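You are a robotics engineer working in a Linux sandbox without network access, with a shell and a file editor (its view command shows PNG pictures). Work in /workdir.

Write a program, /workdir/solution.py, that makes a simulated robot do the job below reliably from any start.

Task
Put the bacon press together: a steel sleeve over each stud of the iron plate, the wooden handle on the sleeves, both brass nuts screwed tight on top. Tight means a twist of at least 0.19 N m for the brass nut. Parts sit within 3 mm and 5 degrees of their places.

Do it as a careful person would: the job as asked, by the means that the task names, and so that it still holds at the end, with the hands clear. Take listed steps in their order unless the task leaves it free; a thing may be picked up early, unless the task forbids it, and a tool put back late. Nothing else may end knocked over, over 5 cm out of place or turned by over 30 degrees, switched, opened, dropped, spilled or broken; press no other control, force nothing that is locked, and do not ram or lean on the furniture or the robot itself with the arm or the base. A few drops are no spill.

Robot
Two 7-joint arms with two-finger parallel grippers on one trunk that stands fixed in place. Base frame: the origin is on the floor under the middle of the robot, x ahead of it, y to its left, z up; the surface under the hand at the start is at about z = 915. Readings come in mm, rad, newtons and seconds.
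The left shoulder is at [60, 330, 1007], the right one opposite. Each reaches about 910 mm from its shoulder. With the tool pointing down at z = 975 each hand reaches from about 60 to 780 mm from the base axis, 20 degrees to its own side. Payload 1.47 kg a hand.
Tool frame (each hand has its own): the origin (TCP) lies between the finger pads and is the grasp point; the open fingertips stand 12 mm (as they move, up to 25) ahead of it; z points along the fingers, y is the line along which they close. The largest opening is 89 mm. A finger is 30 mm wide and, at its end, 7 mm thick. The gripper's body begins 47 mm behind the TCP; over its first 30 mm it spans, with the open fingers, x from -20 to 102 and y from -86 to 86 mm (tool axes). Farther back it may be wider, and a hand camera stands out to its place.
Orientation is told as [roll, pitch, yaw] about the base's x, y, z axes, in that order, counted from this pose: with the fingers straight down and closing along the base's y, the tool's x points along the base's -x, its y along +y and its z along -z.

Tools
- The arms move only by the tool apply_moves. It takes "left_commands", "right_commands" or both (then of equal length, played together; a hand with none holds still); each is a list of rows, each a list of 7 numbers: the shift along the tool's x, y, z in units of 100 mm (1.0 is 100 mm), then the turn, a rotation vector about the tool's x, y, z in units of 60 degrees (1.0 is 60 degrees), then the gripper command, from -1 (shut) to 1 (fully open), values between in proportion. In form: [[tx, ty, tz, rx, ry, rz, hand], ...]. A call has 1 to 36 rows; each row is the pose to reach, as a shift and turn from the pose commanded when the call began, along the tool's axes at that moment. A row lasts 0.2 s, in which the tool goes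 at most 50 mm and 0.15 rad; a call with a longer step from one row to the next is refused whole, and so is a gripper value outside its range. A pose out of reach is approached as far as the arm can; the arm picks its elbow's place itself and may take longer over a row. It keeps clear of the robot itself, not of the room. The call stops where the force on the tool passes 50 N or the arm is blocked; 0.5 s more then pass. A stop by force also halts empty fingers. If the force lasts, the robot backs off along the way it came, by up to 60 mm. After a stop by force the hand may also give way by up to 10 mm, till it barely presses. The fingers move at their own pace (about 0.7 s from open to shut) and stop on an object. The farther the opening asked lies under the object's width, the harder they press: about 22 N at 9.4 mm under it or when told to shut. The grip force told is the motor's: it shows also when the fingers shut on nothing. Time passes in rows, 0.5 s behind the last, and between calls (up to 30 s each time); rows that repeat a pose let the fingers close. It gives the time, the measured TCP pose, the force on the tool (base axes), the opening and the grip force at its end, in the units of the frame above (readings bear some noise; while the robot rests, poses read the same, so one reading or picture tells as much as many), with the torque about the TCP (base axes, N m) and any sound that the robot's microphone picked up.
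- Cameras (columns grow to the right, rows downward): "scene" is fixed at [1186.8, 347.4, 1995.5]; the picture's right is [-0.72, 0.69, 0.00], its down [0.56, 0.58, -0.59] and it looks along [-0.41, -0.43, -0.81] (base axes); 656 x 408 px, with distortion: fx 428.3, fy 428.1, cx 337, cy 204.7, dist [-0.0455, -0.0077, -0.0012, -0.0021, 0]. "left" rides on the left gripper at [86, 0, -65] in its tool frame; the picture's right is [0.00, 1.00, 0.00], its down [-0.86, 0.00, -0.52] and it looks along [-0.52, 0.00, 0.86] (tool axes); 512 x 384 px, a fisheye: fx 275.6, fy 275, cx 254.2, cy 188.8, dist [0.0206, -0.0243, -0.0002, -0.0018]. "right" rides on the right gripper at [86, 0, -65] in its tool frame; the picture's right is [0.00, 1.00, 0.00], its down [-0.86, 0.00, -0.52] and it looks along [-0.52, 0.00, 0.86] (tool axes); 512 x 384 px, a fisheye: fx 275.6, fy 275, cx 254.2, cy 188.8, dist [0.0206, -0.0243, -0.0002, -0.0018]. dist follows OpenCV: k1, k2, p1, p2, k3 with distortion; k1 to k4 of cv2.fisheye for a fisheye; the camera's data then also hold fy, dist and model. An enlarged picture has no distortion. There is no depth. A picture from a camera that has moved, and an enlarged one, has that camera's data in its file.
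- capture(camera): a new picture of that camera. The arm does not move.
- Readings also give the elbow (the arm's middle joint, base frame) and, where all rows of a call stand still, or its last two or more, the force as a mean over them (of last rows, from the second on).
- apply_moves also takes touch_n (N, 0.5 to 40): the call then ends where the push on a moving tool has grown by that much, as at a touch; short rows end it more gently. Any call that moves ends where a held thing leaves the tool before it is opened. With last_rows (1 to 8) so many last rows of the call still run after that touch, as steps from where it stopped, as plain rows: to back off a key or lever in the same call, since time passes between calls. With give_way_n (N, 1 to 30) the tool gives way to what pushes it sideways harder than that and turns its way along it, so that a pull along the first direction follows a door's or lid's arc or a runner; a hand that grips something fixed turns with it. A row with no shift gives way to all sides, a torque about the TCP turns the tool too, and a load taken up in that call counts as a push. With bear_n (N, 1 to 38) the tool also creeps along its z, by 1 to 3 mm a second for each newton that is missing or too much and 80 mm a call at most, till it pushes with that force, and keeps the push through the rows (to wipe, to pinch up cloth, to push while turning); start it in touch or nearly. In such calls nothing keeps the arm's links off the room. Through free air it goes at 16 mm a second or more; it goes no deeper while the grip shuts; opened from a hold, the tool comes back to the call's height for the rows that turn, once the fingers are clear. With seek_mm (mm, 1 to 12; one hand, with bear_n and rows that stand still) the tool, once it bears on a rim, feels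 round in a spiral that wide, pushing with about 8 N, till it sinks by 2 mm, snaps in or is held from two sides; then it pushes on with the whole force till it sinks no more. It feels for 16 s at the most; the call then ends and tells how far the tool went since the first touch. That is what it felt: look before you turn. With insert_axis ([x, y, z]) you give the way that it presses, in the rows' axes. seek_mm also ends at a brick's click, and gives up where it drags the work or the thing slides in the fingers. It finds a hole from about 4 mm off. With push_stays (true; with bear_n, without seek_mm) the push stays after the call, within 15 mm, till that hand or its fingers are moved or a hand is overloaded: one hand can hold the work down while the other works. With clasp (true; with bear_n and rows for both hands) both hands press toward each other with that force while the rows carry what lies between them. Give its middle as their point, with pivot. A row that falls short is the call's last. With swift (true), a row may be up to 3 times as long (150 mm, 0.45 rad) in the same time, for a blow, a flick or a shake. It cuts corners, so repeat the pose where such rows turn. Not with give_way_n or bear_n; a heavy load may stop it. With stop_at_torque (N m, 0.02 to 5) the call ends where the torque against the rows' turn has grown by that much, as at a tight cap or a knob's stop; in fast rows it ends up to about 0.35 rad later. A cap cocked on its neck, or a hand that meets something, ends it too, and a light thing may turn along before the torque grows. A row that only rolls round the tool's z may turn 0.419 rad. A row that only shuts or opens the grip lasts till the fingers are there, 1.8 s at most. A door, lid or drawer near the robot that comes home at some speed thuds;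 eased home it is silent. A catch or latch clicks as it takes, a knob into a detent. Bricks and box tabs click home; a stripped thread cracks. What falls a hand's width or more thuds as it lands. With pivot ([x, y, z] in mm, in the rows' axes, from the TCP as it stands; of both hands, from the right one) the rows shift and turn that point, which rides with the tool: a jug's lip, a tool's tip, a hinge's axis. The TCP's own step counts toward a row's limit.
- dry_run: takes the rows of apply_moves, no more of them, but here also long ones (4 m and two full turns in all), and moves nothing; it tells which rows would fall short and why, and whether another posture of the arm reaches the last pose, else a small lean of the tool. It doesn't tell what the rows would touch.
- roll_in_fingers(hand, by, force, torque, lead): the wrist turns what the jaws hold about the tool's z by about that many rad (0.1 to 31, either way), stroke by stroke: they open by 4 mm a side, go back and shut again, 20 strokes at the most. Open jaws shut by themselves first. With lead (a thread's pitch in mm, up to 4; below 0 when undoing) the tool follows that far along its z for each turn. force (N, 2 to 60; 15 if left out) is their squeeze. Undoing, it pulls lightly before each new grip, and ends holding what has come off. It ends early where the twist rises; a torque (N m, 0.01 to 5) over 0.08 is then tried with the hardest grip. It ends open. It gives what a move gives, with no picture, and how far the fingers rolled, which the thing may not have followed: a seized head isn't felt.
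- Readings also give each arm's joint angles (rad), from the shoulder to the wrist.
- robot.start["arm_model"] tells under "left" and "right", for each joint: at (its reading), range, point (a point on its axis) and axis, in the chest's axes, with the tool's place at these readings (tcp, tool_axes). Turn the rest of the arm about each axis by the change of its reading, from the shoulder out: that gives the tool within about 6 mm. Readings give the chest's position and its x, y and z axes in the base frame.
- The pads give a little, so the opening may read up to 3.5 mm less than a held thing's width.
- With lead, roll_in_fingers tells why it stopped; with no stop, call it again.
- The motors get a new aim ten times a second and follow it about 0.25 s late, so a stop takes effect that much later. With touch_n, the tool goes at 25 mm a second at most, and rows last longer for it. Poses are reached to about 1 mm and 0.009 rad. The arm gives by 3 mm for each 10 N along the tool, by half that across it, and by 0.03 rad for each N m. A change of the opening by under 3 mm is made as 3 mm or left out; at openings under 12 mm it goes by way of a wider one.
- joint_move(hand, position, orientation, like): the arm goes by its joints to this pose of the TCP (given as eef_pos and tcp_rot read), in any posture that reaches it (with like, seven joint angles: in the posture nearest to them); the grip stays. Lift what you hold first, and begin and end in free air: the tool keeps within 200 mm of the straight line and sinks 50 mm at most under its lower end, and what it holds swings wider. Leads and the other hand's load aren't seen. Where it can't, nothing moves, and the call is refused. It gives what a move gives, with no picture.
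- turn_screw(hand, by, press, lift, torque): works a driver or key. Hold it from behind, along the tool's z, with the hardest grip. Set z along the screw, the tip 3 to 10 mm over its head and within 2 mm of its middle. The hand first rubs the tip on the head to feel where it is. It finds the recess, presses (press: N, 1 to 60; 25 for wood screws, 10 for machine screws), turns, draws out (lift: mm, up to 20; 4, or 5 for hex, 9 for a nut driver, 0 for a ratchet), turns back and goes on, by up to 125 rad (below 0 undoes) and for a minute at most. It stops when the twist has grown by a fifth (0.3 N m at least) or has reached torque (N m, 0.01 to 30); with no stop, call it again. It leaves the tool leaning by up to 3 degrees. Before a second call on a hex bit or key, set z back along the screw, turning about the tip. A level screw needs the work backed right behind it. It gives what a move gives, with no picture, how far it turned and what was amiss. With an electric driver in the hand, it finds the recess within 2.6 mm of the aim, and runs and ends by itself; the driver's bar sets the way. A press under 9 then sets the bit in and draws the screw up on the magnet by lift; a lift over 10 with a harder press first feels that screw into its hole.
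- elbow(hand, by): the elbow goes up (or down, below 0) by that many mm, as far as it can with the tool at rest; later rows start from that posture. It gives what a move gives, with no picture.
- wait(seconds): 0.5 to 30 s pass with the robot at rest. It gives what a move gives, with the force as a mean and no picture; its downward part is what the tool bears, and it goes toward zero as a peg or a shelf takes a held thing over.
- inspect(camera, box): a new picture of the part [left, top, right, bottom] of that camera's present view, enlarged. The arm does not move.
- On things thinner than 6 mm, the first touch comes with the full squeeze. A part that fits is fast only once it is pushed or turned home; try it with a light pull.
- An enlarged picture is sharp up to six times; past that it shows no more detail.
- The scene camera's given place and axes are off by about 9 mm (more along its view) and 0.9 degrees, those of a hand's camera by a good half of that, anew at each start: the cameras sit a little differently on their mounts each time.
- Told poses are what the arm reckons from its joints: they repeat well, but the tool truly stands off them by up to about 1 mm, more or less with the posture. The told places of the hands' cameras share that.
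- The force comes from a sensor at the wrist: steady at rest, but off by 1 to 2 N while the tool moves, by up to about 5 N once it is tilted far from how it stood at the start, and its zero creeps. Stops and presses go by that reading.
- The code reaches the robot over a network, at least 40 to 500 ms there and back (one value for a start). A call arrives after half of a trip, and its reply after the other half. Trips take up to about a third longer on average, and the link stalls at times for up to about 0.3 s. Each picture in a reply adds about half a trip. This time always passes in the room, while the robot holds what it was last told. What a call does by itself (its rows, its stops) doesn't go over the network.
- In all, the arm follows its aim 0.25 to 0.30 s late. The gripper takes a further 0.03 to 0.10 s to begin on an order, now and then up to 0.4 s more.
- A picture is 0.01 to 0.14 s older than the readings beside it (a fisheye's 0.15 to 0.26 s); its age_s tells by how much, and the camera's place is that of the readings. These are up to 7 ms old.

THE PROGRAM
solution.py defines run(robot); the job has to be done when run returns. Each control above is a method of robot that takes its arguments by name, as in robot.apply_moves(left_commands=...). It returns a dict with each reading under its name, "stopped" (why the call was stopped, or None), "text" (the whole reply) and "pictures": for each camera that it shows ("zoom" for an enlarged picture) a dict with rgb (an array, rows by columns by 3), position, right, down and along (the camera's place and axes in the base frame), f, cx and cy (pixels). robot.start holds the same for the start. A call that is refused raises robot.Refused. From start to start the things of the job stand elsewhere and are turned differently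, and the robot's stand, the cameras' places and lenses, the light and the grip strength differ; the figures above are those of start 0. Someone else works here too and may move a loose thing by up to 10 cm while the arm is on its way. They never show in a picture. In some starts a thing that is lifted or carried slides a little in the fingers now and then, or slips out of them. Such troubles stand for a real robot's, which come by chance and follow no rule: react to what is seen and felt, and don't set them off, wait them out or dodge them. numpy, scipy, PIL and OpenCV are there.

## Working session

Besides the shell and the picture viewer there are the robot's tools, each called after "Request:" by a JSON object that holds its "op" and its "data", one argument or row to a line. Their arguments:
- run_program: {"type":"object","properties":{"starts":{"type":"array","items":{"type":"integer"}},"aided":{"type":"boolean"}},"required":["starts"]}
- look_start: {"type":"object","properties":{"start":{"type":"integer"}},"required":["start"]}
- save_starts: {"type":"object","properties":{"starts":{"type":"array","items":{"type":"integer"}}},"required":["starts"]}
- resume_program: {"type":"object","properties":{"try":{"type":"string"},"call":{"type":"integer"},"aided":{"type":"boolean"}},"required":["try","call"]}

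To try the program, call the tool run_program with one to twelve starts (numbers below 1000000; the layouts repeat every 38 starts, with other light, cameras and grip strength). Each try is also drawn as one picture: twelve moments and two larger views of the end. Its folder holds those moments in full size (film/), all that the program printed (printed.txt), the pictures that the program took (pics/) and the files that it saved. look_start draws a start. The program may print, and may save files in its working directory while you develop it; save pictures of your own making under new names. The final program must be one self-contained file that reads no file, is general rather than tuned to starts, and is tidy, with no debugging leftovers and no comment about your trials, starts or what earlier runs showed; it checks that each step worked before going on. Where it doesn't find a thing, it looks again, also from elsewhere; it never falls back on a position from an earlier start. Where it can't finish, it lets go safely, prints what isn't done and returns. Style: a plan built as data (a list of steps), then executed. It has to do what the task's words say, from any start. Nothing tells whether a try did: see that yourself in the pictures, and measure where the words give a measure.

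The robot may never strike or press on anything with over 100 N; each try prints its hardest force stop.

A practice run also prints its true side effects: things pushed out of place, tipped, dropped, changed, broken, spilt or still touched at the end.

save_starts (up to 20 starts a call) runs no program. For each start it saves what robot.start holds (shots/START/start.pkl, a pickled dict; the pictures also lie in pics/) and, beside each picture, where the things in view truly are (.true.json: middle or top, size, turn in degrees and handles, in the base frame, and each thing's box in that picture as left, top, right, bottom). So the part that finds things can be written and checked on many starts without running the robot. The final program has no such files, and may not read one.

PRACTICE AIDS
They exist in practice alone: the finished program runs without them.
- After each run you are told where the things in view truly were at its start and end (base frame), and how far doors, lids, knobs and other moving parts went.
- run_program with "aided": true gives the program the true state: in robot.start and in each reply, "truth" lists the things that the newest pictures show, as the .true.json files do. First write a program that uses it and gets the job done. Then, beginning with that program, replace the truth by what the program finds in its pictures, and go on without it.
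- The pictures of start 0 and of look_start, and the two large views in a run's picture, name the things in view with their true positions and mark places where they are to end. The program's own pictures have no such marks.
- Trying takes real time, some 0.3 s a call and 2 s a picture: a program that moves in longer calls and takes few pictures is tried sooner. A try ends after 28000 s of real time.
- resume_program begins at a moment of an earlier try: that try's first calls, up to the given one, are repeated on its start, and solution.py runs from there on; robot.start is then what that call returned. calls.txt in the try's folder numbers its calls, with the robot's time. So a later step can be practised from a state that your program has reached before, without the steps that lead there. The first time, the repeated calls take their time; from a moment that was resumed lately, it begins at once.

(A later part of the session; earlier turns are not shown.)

View /tmp/a.png

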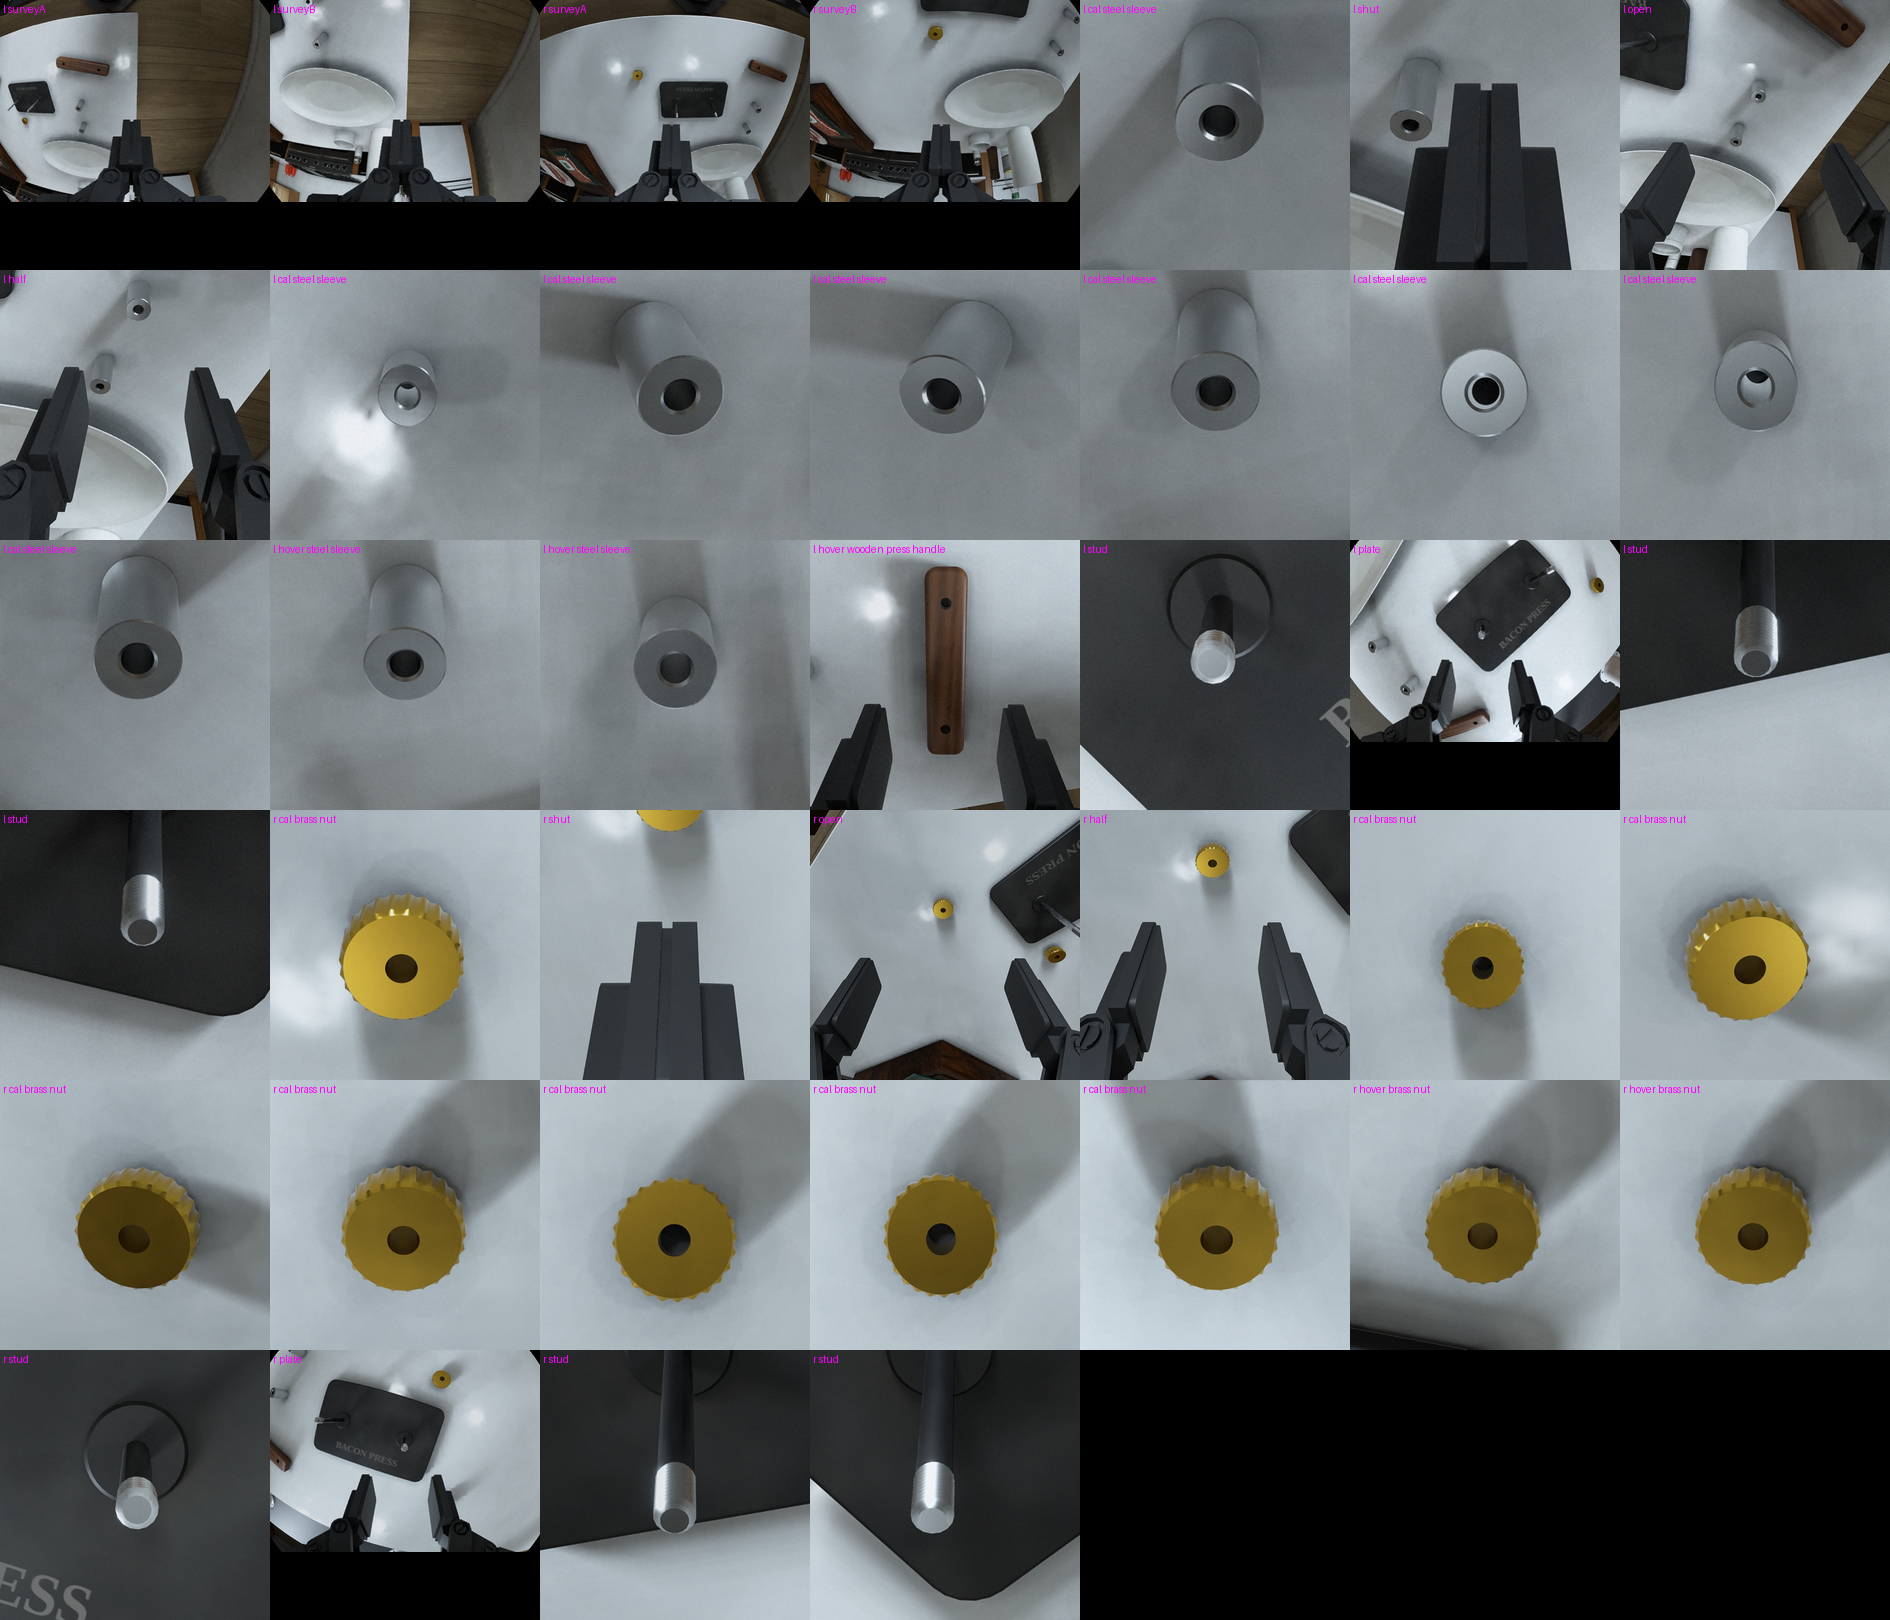

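Request:
{"op": "run_program", "data": {
  "starts": [1,6,7,8,9,11,12,15,17,18,21,24],
  "aided": true
}}

```text
start 1: the program ran to its end; ended at 86 s after 79 calls; force stops 0; side effects: none; picture: runs/016_start1/film.png
truly, at the start (base frame, mm): cast iron press plate middle [634.0, -55.0, 954.0], turned -83.0 degrees; steel sleeve middle [540.0, 14.0, 933.0], turned -92.0 degrees; steel sleeve middle [454.0, -87.0, 933.0], turned 131.0 degrees; wooden press handle middle [509.0, 136.0, 924.0], turned -54.0 degrees; brass nut middle [494.0, -146.0, 922.0], turned 24.0 degrees; brass nut middle [469.0, -36.0, 922.0], turned -115.0 degrees
truly, at the end (base frame, mm): cast iron press plate middle [634.0, -55.0, 954.0], turned -83.0 degrees; steel sleeve middle [540.0, 14.0, 933.0], turned -92.0 degrees; steel sleeve middle [454.0, -87.0, 933.0], turned 131.0 degrees; wooden press handle middle [509.0, 136.0, 924.0], turned -54.0 degrees; brass nut middle [494.0, -146.0, 922.0], turned 24.0 degrees; brass nut middle [469.0, -36.0, 922.0], turned -115.0 degrees
short left [ 493.93060286  -84.64480246 1151.        ] [ 491.8  -83.8 1146.4] 0.008 over 5 None [0.737, 0.777, 0.106, 0.365, -0.073, 1.998, -2.299]
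{'stopped': None, 'text': 'right hand would fall short: row 1 (row 1: the arm is stretched; short by 171.0 mm and 0.0 rad; no clear posture reaches the last pose from here)', 'right hand would fall short': 'row 1 (row 1: the arm is stretched; short by 171.0 mm and 0.0 rad; no clear posture reaches the last pose from here)', 'pictures': {}}
real 182.7725157737732

start 6: the program ran to its end; ended at 114 s after 79 calls; force stops 0; side effects: none; picture: runs/016_start6/film.png
truly, at the start (base frame, mm): cast iron press plate middle [615.0, 84.0, 954.0], turned -93.0 degrees; steel sleeve middle [473.0, 244.0, 933.0], turned -47.0 degrees; steel sleeve middle [509.0, 171.0, 933.0], turned -162.0 degrees; wooden press handle middle [572.0, 257.0, 924.0], turned -88.0 degrees; brass nut middle [729.0, -59.0, 922.0], turned 78.0 degrees; brass nut middle [452.0, -159.0, 922.0], turned -34.0 degrees
truly, at the end (base frame, mm): cast iron press plate middle [615.0, 84.0, 954.0], turned -93.0 degrees; steel sleeve middle [473.0, 244.0, 933.0], turned -47.0 degrees; steel sleeve middle [509.0, 171.0, 933.0], turned -162.0 degrees; wooden press handle middle [572.0, 257.0, 924.0], turned -88.0 degrees; brass nut middle [729.0, -59.0, 922.0], turned 78.0 degrees; brass nut middle [452.0, -159.0, 922.0], turned -34.0 degrees
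{'stopped': None, 'text': 'right hand would fall short: row 1 (row 1: the arm is stretched; short by 170.0 mm and 0.0 rad; no clear posture reaches the last pose from here)', 'right hand would fall short': 'row 1 (row 1: the arm is stretched; short by 170.0 mm and 0.0 rad; no clear posture reaches the last pose from here)', 'pictures': {}}
real 217.9864366054535

start 7: the program ran to its end; ended at 110 s after 81 calls; force stops 0; side effects: none; picture: runs/016_start7/film.png
truly, at the start (base frame, mm): cast iron press plate middle [542.0, -48.0, 954.0], turned -116.0 degrees; steel sleeve middle [379.0, -127.0, 933.0], turned -98.0 degrees; steel sleeve middle [516.0, 242.0, 933.0], turned 15.0 degrees; wooden press handle middle [533.0, 137.0, 924.0], turned -81.0 degrees; brass nut middle [378.0, 103.0, 922.0], turned -71.0 degrees; brass nut middle [359.0, -186.0, 922.0], turned -100.0 degrees
truly, at the end (base frame, mm): cast iron press plate middle [542.0, -48.0, 954.0], turned -116.0 degrees; steel sleeve middle [379.0, -127.0, 933.0], turned -98.0 degrees; steel sleeve middle [516.0, 242.0, 933.0], turned 15.0 degrees; wooden press handle middle [533.0, 137.0, 924.0], turned -81.0 degrees; brass nut middle [378.0, 103.0, 922.0], turned -71.0 degrees; brass nut middle [359.0, -186.0, 922.0], turned -100.0 degrees
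{'stopped': None, 'text': 'right hand would fall short: row 1 (row 1: the arm is stretched; short by 169.0 mm and 0.0 rad; no clear posture reaches the last pose from here)', 'right hand would fall short': 'row 1 (row 1: the arm is stretched; short by 169.0 mm and 0.0 rad; no clear posture reaches the last pose from here)', 'pictures': {}}
real 203.24415349960327

start 8: the program ran to its end; ended at 97 s after 79 calls; force stops 0; side effects: none; picture: runs/016_start8/film.png
truly, at the start (base frame, mm): cast iron press plate middle [643.0, -7.0, 954.0], turned -102.0 degrees; steel sleeve middle [701.0, 223.0, 933.0], turned -39.0 degrees; steel sleeve middle [532.0, -26.0, 933.0], turned 92.0 degrees; wooden press handle middle [523.0, 97.0, 924.0], turned -78.0 degrees; brass nut middle [647.0, -206.0, 922.0], turned -113.0 degrees; brass nut middle [567.0, -173.0, 922.0], turned -23.0 degrees
truly, at the end (base frame, mm): cast iron press plate middle [643.0, -7.0, 954.0], turned -102.0 degrees; steel sleeve middle [701.0, 223.0, 933.0], turned -39.0 degrees; steel sleeve middle [532.0, -26.0, 933.0], turned 92.0 degrees; wooden press handle middle [523.0, 97.0, 924.0], turned -78.0 degrees; brass nut middle [647.0, -206.0, 922.0], turned -113.0 degrees; brass nut middle [567.0, -173.0, 922.0], turned -23.0 degrees
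short left [ 570.97871879  -17.01893762 1151.        ] [ 561.1  -19.2 1127.2] 0.003 over 19 None [0.641, 0.78, -0.127, 0.422, 0.096, 1.941, -2.334]
{'stopped': None, 'text': 'right hand would fall short: row 1 (row 1: the arm is stretched; short by 171.0 mm and 0.0 rad; no clear posture reaches the last pose from here)', 'right hand would fall short': 'row 1 (row 1: the arm is stretched; short by 171.0 mm and 0.0 rad; no clear posture reaches the last pose from here)', 'pictures': {}}
real 186.41840934753418

start 9: the program ran to its end; ended at 95 s after 81 calls; force stops 0; side effects: none; picture: runs/016_start9/film.png
truly, at the start (base frame, mm): cast iron press plate middle [455.0, -74.0, 954.0], turned -71.0 degrees; steel sleeve middle [302.0, -2.0, 933.0], turned 133.0 degrees; steel sleeve middle [556.0, 220.0, 933.0], turned -103.0 degrees; wooden press handle middle [509.0, 118.0, 924.0], turned -75.0 degrees; brass nut middle [574.0, -104.0, 922.0], turned -27.0 degrees; brass nut middle [553.0, -252.0, 922.0], turned 159.0 degrees
truly, at the end (base frame, mm): cast iron press plate middle [455.0, -74.0, 954.0], turned -71.0 degrees; steel sleeve middle [302.0, -2.0, 933.0], turned 133.0 degrees; steel sleeve middle [556.0, 220.0, 933.0], turned -103.0 degrees; wooden press handle middle [509.0, 118.0, 924.0], turned -75.0 degrees; brass nut middle [574.0, -104.0, 922.0], turned -27.0 degrees; brass nut middle [553.0, -252.0, 922.0], turned 159.0 degrees
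{'stopped': None, 'text': 'right hand would fall short: row 1 (row 1: the arm is stretched; short by 172.0 mm and 0.0 rad; no clear posture reaches the last pose from here)', 'right hand would fall short': 'row 1 (row 1: the arm is stretched; short by 172.0 mm and 0.0 rad; no clear posture reaches the last pose from here)', 'pictures': {}}
real 189.48433327674866

start 11: the program ran to its end; ended at 110 s after 81 calls; force stops 0; side effects: none; picture: runs/016_start11/film.png
truly, at the start (base frame, mm): cast iron press plate middle [519.0, -79.0, 954.0], turned -86.0 degrees; steel sleeve middle [533.0, 68.0, 933.0], turned 63.0 degrees; steel sleeve middle [621.0, 126.0, 933.0], turned 11.0 degrees; wooden press handle middle [481.0, 161.0, 924.0], turned -91.0 degrees; brass nut middle [394.0, 58.0, 922.0], turned 137.0 degrees; brass nut middle [614.0, 52.0, 922.0], turned 10.0 degrees
truly, at the end (base frame, mm): cast iron press plate middle [519.0, -79.0, 954.0], turned -86.0 degrees; steel sleeve middle [533.0, 68.0, 933.0], turned 63.0 degrees; steel sleeve middle [621.0, 126.0, 933.0], turned 11.0 degrees; wooden press handle middle [481.0, 161.0, 924.0], turned -91.0 degrees; brass nut middle [394.0, 58.0, 922.0], turned 137.0 degrees; brass nut middle [614.0, 52.0, 922.0], turned 10.0 degrees
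{'stopped': None, 'text': 'right hand would fall short: row 1 (row 1: the arm is stretched; short by 172.0 mm and 0.0 rad; no clear posture reaches the last pose from here)', 'right hand would fall short': 'row 1 (row 1: the arm is stretched; short by 172.0 mm and 0.0 rad; no clear posture reaches the last pose from here)', 'pictures': {}}
real 205.36452102661133

start 12: the program ran to its end; ended at 106 s after 83 calls; force stops 0; side effects: none; picture: runs/016_start12/film.png
truly, at the start (base frame, mm): cast iron press plate middle [561.0, 75.0, 954.0], turned -95.0 degrees; steel sleeve middle [666.0, 333.0, 933.0], turned 179.0 degrees; steel sleeve middle [621.0, 369.0, 933.0], turned -130.0 degrees; wooden press handle middle [572.0, 254.0, 924.0], turned -111.0 degrees; brass nut middle [674.0, 169.0, 922.0], turned -21.0 degrees; brass nut middle [666.0, -23.0, 922.0], turned -101.0 degrees
truly, at the end (base frame, mm): cast iron press plate middle [561.0, 75.0, 954.0], turned -95.0 degrees; steel sleeve middle [666.0, 333.0, 933.0], turned 179.0 degrees; steel sleeve middle [621.0, 369.0, 933.0], turned -130.0 degrees; wooden press handle middle [572.0, 254.0, 924.0], turned -111.0 degrees; brass nut middle [674.0, 169.0, 922.0], turned -21.0 degrees; brass nut middle [666.0, -23.0, 922.0], turned -101.0 degrees
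short right [ 666.  -23. 1035.] [ 652.   -33.2 1039.3] 0.006 over 14 None [0.461, 0.923, 0.021, 0.447, -0.021, 1.768, -2.271]
short right [ 702.78376114  -38.71479929 1130.        ] [ 652.3  -34.3 1040. ] 0.005 over 82 None [0.459, 0.923, 0.021, 0.443, -0.021, 1.772, -2.271]
short right [ 711.87282143  -27.54799449 1035.        ] [ 654.6  -34.3 1033.9] 0.004 over 50 None [0.482, 0.956, -0.101, 0.403, 0.087, 1.784, -1.246]
short right [ 666.  -23. 1035.] [ 654.9  -33.3 1034.1] 1.037 over 14 None [0.482, 0.976, -0.101, 0.368, 0.089, 1.796, -1.061]
short right [ 666.  -23. 1035.] [ 653.1  -29.5 1033.3] 0.217 over 14 None [0.51, 0.972, -0.201, 0.382, 0.169, 1.792, 0.794]
{'stopped': None, 'text': 'right hand would fall short: row 1 (row 1: the arm is stretched; short by 171.0 mm and 0.0 rad; no clear posture reaches the last pose from here)', 'right hand would fall short': 'row 1 (row 1: the arm is stretched; short by 171.0 mm and 0.0 rad; no clear posture reaches the last pose from here)', 'pictures': {}}
real 208.18013191223145

start 15: the program ran to its end; ended at 125 s after 81 calls; force stops 0; side effects: none; picture: runs/016_start15/film.png
truly, at the start (base frame, mm): cast iron press plate middle [554.0, -80.0, 954.0], turned -84.0 degrees; steel sleeve middle [454.0, 38.0, 933.0], turned -126.0 degrees; steel sleeve middle [553.0, 156.0, 933.0], turned 101.0 degrees; wooden press handle middle [654.0, 106.0, 924.0], turned -111.0 degrees; brass nut middle [529.0, 46.0, 922.0], turned 167.0 degrees; brass nut middle [660.0, -104.0, 922.0], turned 61.0 degrees
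truly, at the end (base frame, mm): cast iron press plate middle [554.0, -80.0, 954.0], turned -84.0 degrees; steel sleeve middle [454.0, 38.0, 933.0], turned -126.0 degrees; steel sleeve middle [553.0, 156.0, 933.0], turned 101.0 degrees; wooden press handle middle [654.0, 106.0, 924.0], turned -111.0 degrees; brass nut middle [529.0, 46.0, 922.0], turned 167.0 degrees; brass nut middle [660.0, -104.0, 922.0], turned 61.0 degrees
short right [ 568.22723135   38.17540287 1130.        ] [ 561.1   38.3 1112. ] 0.005 over 15 None [0.703, 0.857, -0.351, 0.347, 0.283, 1.95, -2.367]
{'stopped': None, 'text': 'right hand would fall short: row 1 (row 1: the arm is stretched; short by 170.0 mm and 0.0 rad; no clear posture reaches the last pose from here)', 'right hand would fall short': 'row 1 (row 1: the arm is stretched; short by 170.0 mm and 0.0 rad; no clear posture reaches the last pose from here)', 'pictures': {}}
real 221.1885645389557

start 17: the program ran to its end; ended at 94 s after 81 calls; force stops 0; side effects: none; picture: runs/016_start17/film.png
truly, at the start (base frame, mm): cast iron press plate middle [524.0, 37.0, 954.0], turned -90.0 degrees; steel sleeve middle [627.0, -37.0, 933.0], turned -174.0 degrees; steel sleeve middle [616.0, 5.0, 933.0], turned 118.0 degrees; wooden press handle middle [422.0, 232.0, 924.0], turned -103.0 degrees; brass nut middle [503.0, 174.0, 922.0], turned 50.0 degrees; brass nut middle [428.0, -218.0, 922.0], turned 169.0 degrees
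truly, at the end (base frame, mm): cast iron press plate middle [524.0, 37.0, 954.0], turned -90.0 degrees; steel sleeve middle [627.0, -37.0, 933.0], turned -174.0 degrees; steel sleeve middle [616.0, 5.0, 933.0], turned 118.0 degrees; wooden press handle middle [422.0, 232.0, 924.0], turned -103.0 degrees; brass nut middle [503.0, 174.0, 922.0], turned 50.0 degrees; brass nut middle [428.0, -218.0, 922.0], turned 169.0 degrees
short left [ 653.66062612   18.47876999 1151.        ] [ 620.6    6.8 1069. ] 0.006 over 63 None [0.592, 0.874, -0.267, 0.456, 0.213, 1.822, -2.332]
short left [ 662.06308839    6.78658566 1056.        ] [ 622.6    8.4 1066.1] 0.934 over 27 None [0.574, 0.922, -0.272, 0.374, 0.227, 1.857, -2.211]
{'stopped': None, 'text': 'right hand would fall short: row 1 (row 1: the arm is stretched; short by 171.0 mm and 0.0 rad; no clear posture reaches the last pose from here)', 'right hand would fall short': 'row 1 (row 1: the arm is stretched; short by 171.0 mm and 0.0 rad; no clear posture reaches the last pose from here)', 'pictures': {}}
real 194.19253087043762

start 18: the program ran to its end; ended at 107 s after 81 calls; force stops 0; side effects: none; picture: runs/016_start18/film.png
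truly, at the start (base frame, mm): cast iron press plate middle [617.0, -13.0, 954.0], turned -109.0 degrees; steel sleeve middle [597.0, -144.0, 933.0], turned 164.0 degrees; steel sleeve middle [508.0, -60.0, 933.0], turned -75.0 degrees; wooden press handle middle [464.0, 110.0, 924.0], turned -67.0 degrees; brass nut middle [552.0, -209.0, 922.0], turned -160.0 degrees; brass nut middle [618.0, -237.0, 922.0], turned -3.0 degrees
truly, at the end (base frame, mm): cast iron press plate middle [617.0, -13.0, 954.0], turned -109.0 degrees; steel sleeve middle [597.0, -144.0, 933.0], turned 164.0 degrees; steel sleeve middle [508.0, -60.0, 933.0], turned -75.0 degrees; wooden press handle middle [464.0, 110.0, 924.0], turned -67.0 degrees; brass nut middle [552.0, -209.0, 922.0], turned -160.0 degrees; brass nut middle [618.0, -237.0, 922.0], turned -3.0 degrees
short left [ 547.51197239  -53.77071127 1151.        ] [ 537.   -54.7 1126. ] 0.009 over 21 None [0.695, 0.815, -0.089, 0.365, 0.077, 1.96, -2.327]
{'stopped': None, 'text': 'right hand would fall short: row 1 (row 1: the arm is stretched; short by 169.0 mm and 0.0 rad; no clear posture reaches the last pose from here)', 'right hand would fall short': 'row 1 (row 1: the arm is stretched; short by 169.0 mm and 0.0 rad; no clear posture reaches the last pose from here)', 'pictures': {}}
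real 211.48815369606018

start 21: the program ran to its end; ended at 93 s after 81 calls; force stops 0; side effects: none; picture: runs/016_start21/film.png
truly, at the start (base frame, mm): cast iron press plate middle [557.0, 18.0, 954.0], turned -81.0 degrees; steel sleeve middle [568.0, -115.0, 933.0], turned 180.0 degrees; steel sleeve middle [623.0, 277.0, 933.0], turned 99.0 degrees; wooden press handle middle [527.0, 208.0, 924.0], turned -72.0 degrees; brass nut middle [548.0, -185.0, 922.0], turned -175.0 degrees; brass nut middle [362.0, 107.0, 922.0], turned 45.0 degrees
truly, at the end (base frame, mm): cast iron press plate middle [557.0, 18.0, 954.0], turned -81.0 degrees; steel sleeve middle [568.0, -115.0, 933.0], turned 180.0 degrees; steel sleeve middle [623.0, 277.0, 933.0], turned 99.0 degrees; wooden press handle middle [527.0, 208.0, 924.0], turned -72.0 degrees; brass nut middle [548.0, -185.0, 922.0], turned -175.0 degrees; brass nut middle [362.0, 107.0, 922.0], turned 45.0 degrees
{'stopped': None, 'text': 'right hand would fall short: row 1 (row 1: the arm is stretched; short by 171.0 mm and 0.0 rad; no clear posture reaches the last pose from here)', 'right hand would fall short': 'row 1 (row 1: the arm is stretched; short by 171.0 mm and 0.0 rad; no clear posture reaches the last pose from here)', 'pictures': {}}
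real 184.37129139900208

start 24: the program ran to its end; ended at 103 s after 79 calls; force stops 0; side effects: none; picture: runs/016_start24/film.png
truly, at the start (base frame, mm): cast iron press plate middle [645.0, -103.0, 954.0], turned -99.0 degrees; steel sleeve middle [671.0, 65.0, 933.0], turned 166.0 degrees; steel sleeve middle [429.0, -89.0, 933.0], turned 12.0 degrees; wooden press handle middle [558.0, 133.0, 924.0], turned -75.0 degrees; brass nut middle [687.0, -236.0, 922.0], turned -45.0 degrees; brass nut middle [532.0, -216.0, 922.0], turned 107.0 degrees
truly, at the end (base frame, mm): cast iron press plate middle [645.0, -103.0, 954.0], turned -99.0 degrees; steel sleeve middle [671.0, 65.0, 933.0], turned 166.0 degrees; steel sleeve middle [429.0, -89.0, 933.0], turned 12.0 degrees; wooden press handle middle [558.0, 133.0, 924.0], turned -75.0 degrees; brass nut middle [687.0, -236.0, 922.0], turned -45.0 degrees; brass nut middle [532.0, -216.0, 922.0], turned 107.0 degrees
{'stopped': None, 'text': 'right hand would fall short: row 1 (row 1: the arm is stretched; short by 172.0 mm and 0.0 rad; no clear posture reaches the last pose from here)', 'right hand would fall short': 'row 1 (row 1: the arm is stretched; short by 172.0 mm and 0.0 rad; no clear posture reaches the last pose from here)', 'pictures': {}}
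real 195.17481112480164
```

```bash
cd /workdir; grep -h -E 'short [lr]|real' runs/016_*/printed.txt | cut -c1-250
```

```text
short left [ 493.93060286  -84.64480246 1151.        ] [ 491.8  -83.8 1146.4] 0.008 over 5 None [0.737, 0.777, 0.106, 0.365, -0.073, 1.998, -2.299]
real 182.7725157737732
real 205.36452102661133
short right [ 666.  -23. 1035.] [ 652.   -33.2 1039.3] 0.006 over 14 None [0.461, 0.923, 0.021, 0.447, -0.021, 1.768, -2.271]
short right [ 702.78376114  -38.71479929 1130.        ] [ 652.3  -34.3 1040. ] 0.005 over 82 None [0.459, 0.923, 0.021, 0.443, -0.021, 1.772, -2.271]
short right [ 711.87282143  -27.54799449 1035.        ] [ 654.6  -34.3 1033.9] 0.004 over 50 None [0.482, 0.956, -0.101, 0.403, 0.087, 1.784, -1.246]
short right [ 666.  -23. 1035.] [ 654.9  -33.3 1034.1] 1.037 over 14 None [0.482, 0.976, -0.101, 0.368, 0.089, 1.796, -1.061]
short right [ 666.  -23. 1035.] [ 653.1  -29.5 1033.3] 0.217 over 14 None [0.51, 0.972, -0.201, 0.382, 0.169, 1.792, 0.794]
real 208.18013191223145
short right [ 568.22723135   38.17540287 1130.        ] [ 561.1   38.3 1112. ] 0.005 over 15 None [0.703, 0.857, -0.351, 0.347, 0.283, 1.95, -2.367]
real 221.1885645389557
short left [ 653.66062612   18.47876999 1151.        ] [ 620.6    6.8 1069. ] 0.006 over 63 None [0.592, 0.874, -0.267, 0.456, 0.213, 1.822, -2.332]
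short left [ 662.06308839    6.78658566 1056.        ] [ 622.6    8.4 1066.1] 0.934 over 27 None [0.574, 0.922, -0.272, 0.374, 0.227, 1.857, -2.211]
real 194.19253087043762
short left [ 547.51197239  -53.77071127 1151.        ] [ 537.   -54.7 1126. ] 0.009 over 21 None [0.695, 0.815, -0.089, 0.365, 0.077, 1.96, -2.327]
real 211.48815369606018
real 184.37129139900208
real 195.17481112480164
real 217.9864366054535
real 203.24415349960327
short left [ 570.97871879  -17.01893762 1151.        ] [ 561.1  -19.2 1127.2] 0.003 over 19 None [0.641, 0.78, -0.127, 0.422, 0.096, 1.941, -2.334]
real 186.41840934753418
real 189.48433327674866
```

```bash
cd /workdir && ls -la . dev runs shots | head -120 && cat dev/core.py
```

```text
.:
total 36
drwxr-xr-x  7 agent agent 4096 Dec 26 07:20 .
drwxr-xr-x 22 root  root  4096 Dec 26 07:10 ..
drwxr-xr-x  2 agent agent 4096 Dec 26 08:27 dev
drwxr-xr-x  2 agent agent 4096 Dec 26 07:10 pics
drwxr-xr-x 35 agent agent 4096 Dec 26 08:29 runs
drwxr-xr-x 30 agent agent 4096 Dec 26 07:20 shots
-rw-r--r--  1 agent agent 7015 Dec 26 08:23 solution.py
drwxr-xr-x  3 agent agent 4096 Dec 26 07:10 start0

dev:
total 64
drwxr-xr-x 2 agent agent 4096 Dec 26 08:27 .
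drwxr-xr-x 7 agent agent 4096 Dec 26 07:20 ..
-rw-r--r-- 1 agent agent 1485 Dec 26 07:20 base.py
-rw-r--r-- 1 agent agent 3665 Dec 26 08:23 c1.py
-rw-r--r-- 1 agent agent 1304 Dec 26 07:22 cam.py
-rw-r--r-- 1 agent agent 3350 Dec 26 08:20 core.py
-rw-r--r-- 1 agent agent  754 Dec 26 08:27 dat.py
-rw-r--r-- 1 agent agent 1449 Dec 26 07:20 e1.py
-rw-r--r-- 1 agent agent 1325 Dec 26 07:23 e2.py
-rw-r--r-- 1 agent agent 3081 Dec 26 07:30 e3.py
-rw-r--r-- 1 agent agent  454 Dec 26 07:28 e4.py
-rw-r--r-- 1 agent agent  793 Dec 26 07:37 e5.py
-rw-r--r-- 1 agent agent  678 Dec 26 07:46 e6.py
-rw-r--r-- 1 agent agent  597 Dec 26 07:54 e7.py
-rw-r--r-- 1 agent agent 1303 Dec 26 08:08 e8.py
-rw-r--r-- 1 agent agent  418 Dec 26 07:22 montage.py

runs:
total 140
drwxr-xr-x 35 agent agent 4096 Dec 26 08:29 .
drwxr-xr-x  7 agent agent 4096 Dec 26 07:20 ..
drwxr-xr-x  3 agent agent 4096 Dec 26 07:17 002_start1
drwxr-xr-x  4 agent agent 4096 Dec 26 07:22 004_start0
drwxr-xr-x  4 agent agent 4096 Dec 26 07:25 005_start0
drwxr-xr-x  4 agent agent 4096 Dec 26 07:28 006_start1
drwxr-xr-x  4 agent agent 4096 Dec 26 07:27 006_start3
drwxr-xr-x  4 agent agent 4096 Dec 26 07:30 007_start3
drwxr-xr-x  4 agent agent 4096 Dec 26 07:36 008_start10
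drwxr-xr-x  4 agent agent 4096 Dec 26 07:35 008_start13
drwxr-xr-x  4 agent agent 4096 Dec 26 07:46 009_start10
drwxr-xr-x  4 agent agent 4096 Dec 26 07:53 010_start10
drwxr-xr-x  4 agent agent 4096 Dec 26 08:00 011_start10
drwxr-xr-x  4 agent agent 4096 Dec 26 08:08 012_start10
drwxr-xr-x  4 agent agent 4096 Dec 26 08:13 013_start10
drwxr-xr-x  4 agent agent 4096 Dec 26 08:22 014_start0
drwxr-xr-x  4 agent agent 4096 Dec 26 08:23 014_start2
drwxr-xr-x  4 agent agent 4096 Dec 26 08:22 014_start4
drwxr-xr-x  4 agent agent 4096 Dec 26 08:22 014_start5
drwxr-xr-x  4 agent agent 4096 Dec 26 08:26 015_start0
drwxr-xr-x  4 agent agent 4096 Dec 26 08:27 015_start2
drwxr-xr-x  4 agent agent 4096 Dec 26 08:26 015_start4
drwxr-xr-x  4 agent agent 4096 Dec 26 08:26 015_start5
drwxr-xr-x  4 agent agent 4096 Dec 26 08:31 016_start1
drwxr-xr-x  4 agent agent 4096 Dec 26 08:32 016_start11
drwxr-xr-x  4 agent agent 4096 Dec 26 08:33 016_start12
drwxr-xr-x  4 agent agent 4096 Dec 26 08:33 016_start15
drwxr-xr-x  4 agent agent 4096 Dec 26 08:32 016_start17
drwxr-xr-x  4 agent agent 4096 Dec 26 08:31 016_start18
drwxr-xr-x  4 agent agent 4096 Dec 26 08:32 016_start21
drwxr-xr-x  4 agent agent 4096 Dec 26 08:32 016_start24
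drwxr-xr-x  4 agent agent 4096 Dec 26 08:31 016_start6
drwxr-xr-x  4 agent agent 4096 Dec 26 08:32 016_start7
drwxr-xr-x  4 agent agent 4096 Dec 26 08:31 016_start8
drwxr-xr-x  4 agent agent 4096 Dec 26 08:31 016_start9

shots:
total 120
drwxr-xr-x 30 agent agent 4096 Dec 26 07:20 .
drwxr-xr-x  7 agent agent 4096 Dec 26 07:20 ..
drwxr-xr-x  3 agent agent 4096 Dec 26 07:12 0
drwxr-xr-x  3 agent agent 4096 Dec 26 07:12 1
drwxr-xr-x  3 agent agent 4096 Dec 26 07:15 10
drwxr-xr-x  3 agent agent 4096 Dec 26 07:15 11
drwxr-xr-x  3 agent agent 4096 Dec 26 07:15 12
drwxr-xr-x  3 agent agent 4096 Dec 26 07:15 13
drwxr-xr-x  3 agent agent 4096 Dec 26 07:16 14
drwxr-xr-x  3 agent agent 4096 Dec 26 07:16 15
drwxr-xr-x  3 agent agent 4096 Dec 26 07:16 16
drwxr-xr-x  3 agent agent 4096 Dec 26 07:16 17
drwxr-xr-x  3 agent agent 4096 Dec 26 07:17 18
drwxr-xr-x  3 agent agent 4096 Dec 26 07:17 19
drwxr-xr-x  3 agent agent 4096 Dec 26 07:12 2
drwxr-xr-x  3 agent agent 4096 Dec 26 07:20 20
drwxr-xr-x  3 agent agent 4096 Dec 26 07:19 21
drwxr-xr-x  3 agent agent 4096 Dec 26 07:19 22
drwxr-xr-x  3 agent agent 4096 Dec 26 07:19 23
drwxr-xr-x  3 agent agent 4096 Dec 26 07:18 24
drwxr-xr-x  3 agent agent 4096 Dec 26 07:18 25
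drwxr-xr-x  3 agent agent 4096 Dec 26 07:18 26
drwxr-xr-x  3 agent agent 4096 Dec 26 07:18 27
drwxr-xr-x  3 agent agent 4096 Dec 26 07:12 3
drwxr-xr-x  3 agent agent 4096 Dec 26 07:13 4
drwxr-xr-x  3 agent agent 4096 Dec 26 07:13 5
drwxr-xr-x  3 agent agent 4096 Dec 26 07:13 6
drwxr-xr-x  3 agent agent 4096 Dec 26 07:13 7
drwxr-xr-x  3 agent agent 4096 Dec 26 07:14 8
drwxr-xr-x  3 agent agent 4096 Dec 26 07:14 9
import numpy as np
import cv2
from scipy.optimize import least_squares
from scipy.spatial.transform import Rotation

COUNTER = 915.0
UP = np.array([0.0, 0.0, 1.0])
DOWN = np.diag([-1.0, 1.0, -1.0])
SIDE = {"left": 1, "right": -1}


def unit(v):
    return v / np.linalg.norm(v)


def turn(vector):
    return Rotation.from_rotvec(vector).as_matrix()


def wrap(degrees):
    return (degrees + 180.0) % 360.0 - 180.0


def tool_axes(heading, lean=0.0):
    """Tool axes for a heading about the vertical and a lean that lifts the camera's side."""
    return Rotation.from_euler("yz", [lean, heading], degrees=True).as_matrix() @ DOWN


def overstretch(side, tcp, axes):
    """How far the wrist would lie beyond the arm's length (below 0: within reach)."""
    line = tcp - 247.0 * axes[:, 2] - [60.0, 330.0 * SIDE[side], 1007.0]
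    along = line @ axes[:, 2]
    return np.hypot(along, np.sqrt(max(line @ line - along ** 2, 0.0)) - 76.0) - 648.8


class Hand:
    def __init__(self, robot, side):
        self.robot, self.side, self.sign = robot, side, SIDE[side]
        self.grip = 1.0
        self.read(robot.start)
        self.lens = robot.start["pictures"][side]
        self.camera_place = (self.lens["position"] - self.tcp) @ self.axes
        self.camera_axes = self.axes.T @ np.array([self.lens[k] for k in ("right", "down", "along")]).T

    def read(self, reply):
        self.reply = reply
        self.tcp = np.array(reply[self.side + "_eef_pos"], float)
        self.axes = Rotation.from_euler("xyz", reply[self.side + "_tcp_rot"]).as_matrix() @ DOWN
        self.width = reply[self.side + "_grip_width"]
        self.force = np.array(reply[self.side + "_ft_force"], float)
        self.torque = np.array(reply[self.side + "_torque"], float)
        self.wrist = np.degrees(reply[self.side + "_joint angles"][6])
        return reply

    def heading(self, axes=None):
        near = self.sign * (150.0 + (self.wrist if axes is None else -20.0))
        axes = self.axes if axes is None else axes
        return near + wrap(np.degrees(np.arctan2(-axes[0, 1], axes[1, 1])) - near)

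    def rows(self, rows, **options):
        rows = [[float(v) for v in row] + [float(self.grip)] for row in rows]
        return self.read(self.robot.apply_moves(**{self.side + "_commands": rows}, **options))

    def move(self, tcp=None, axes=None, opening=None, step=40.0, hold=1, **options):
        tcp = self.tcp if tcp is None else np.asarray(tcp, float)
        axes = self.axes if axes is None else axes
        if opening is not None:
            self.grip = np.clip(opening / 44.5 - 1.0, -1.0, 1.0)
        shift = (tcp - self.tcp) @ self.axes
        spin = Rotation.from_matrix(self.axes.T @ axes).as_rotvec()
        count = int(np.clip(np.ceil(max(np.linalg.norm(shift) / step, np.linalg.norm(spin) / 0.13)), 1, 36 - hold))
        last = np.r_[shift / 100.0, spin / np.radians(60.0)]
        return self.rows([last * min(i / count, 1.0) for i in range(1, count + hold + 1)], **options)

    def travel(self, tcp, axes, **options):
        swing = self.heading(axes) - self.heading()
        legs = int(abs(swing) // 150) + 1
        for left in range(legs, 1, -1):
            self.move(self.tcp + (tcp - self.tcp) / left, turn(UP * np.radians(swing / legs)) @ self.axes, hold=0, **options)
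        return self.move(tcp, axes, **options)
```

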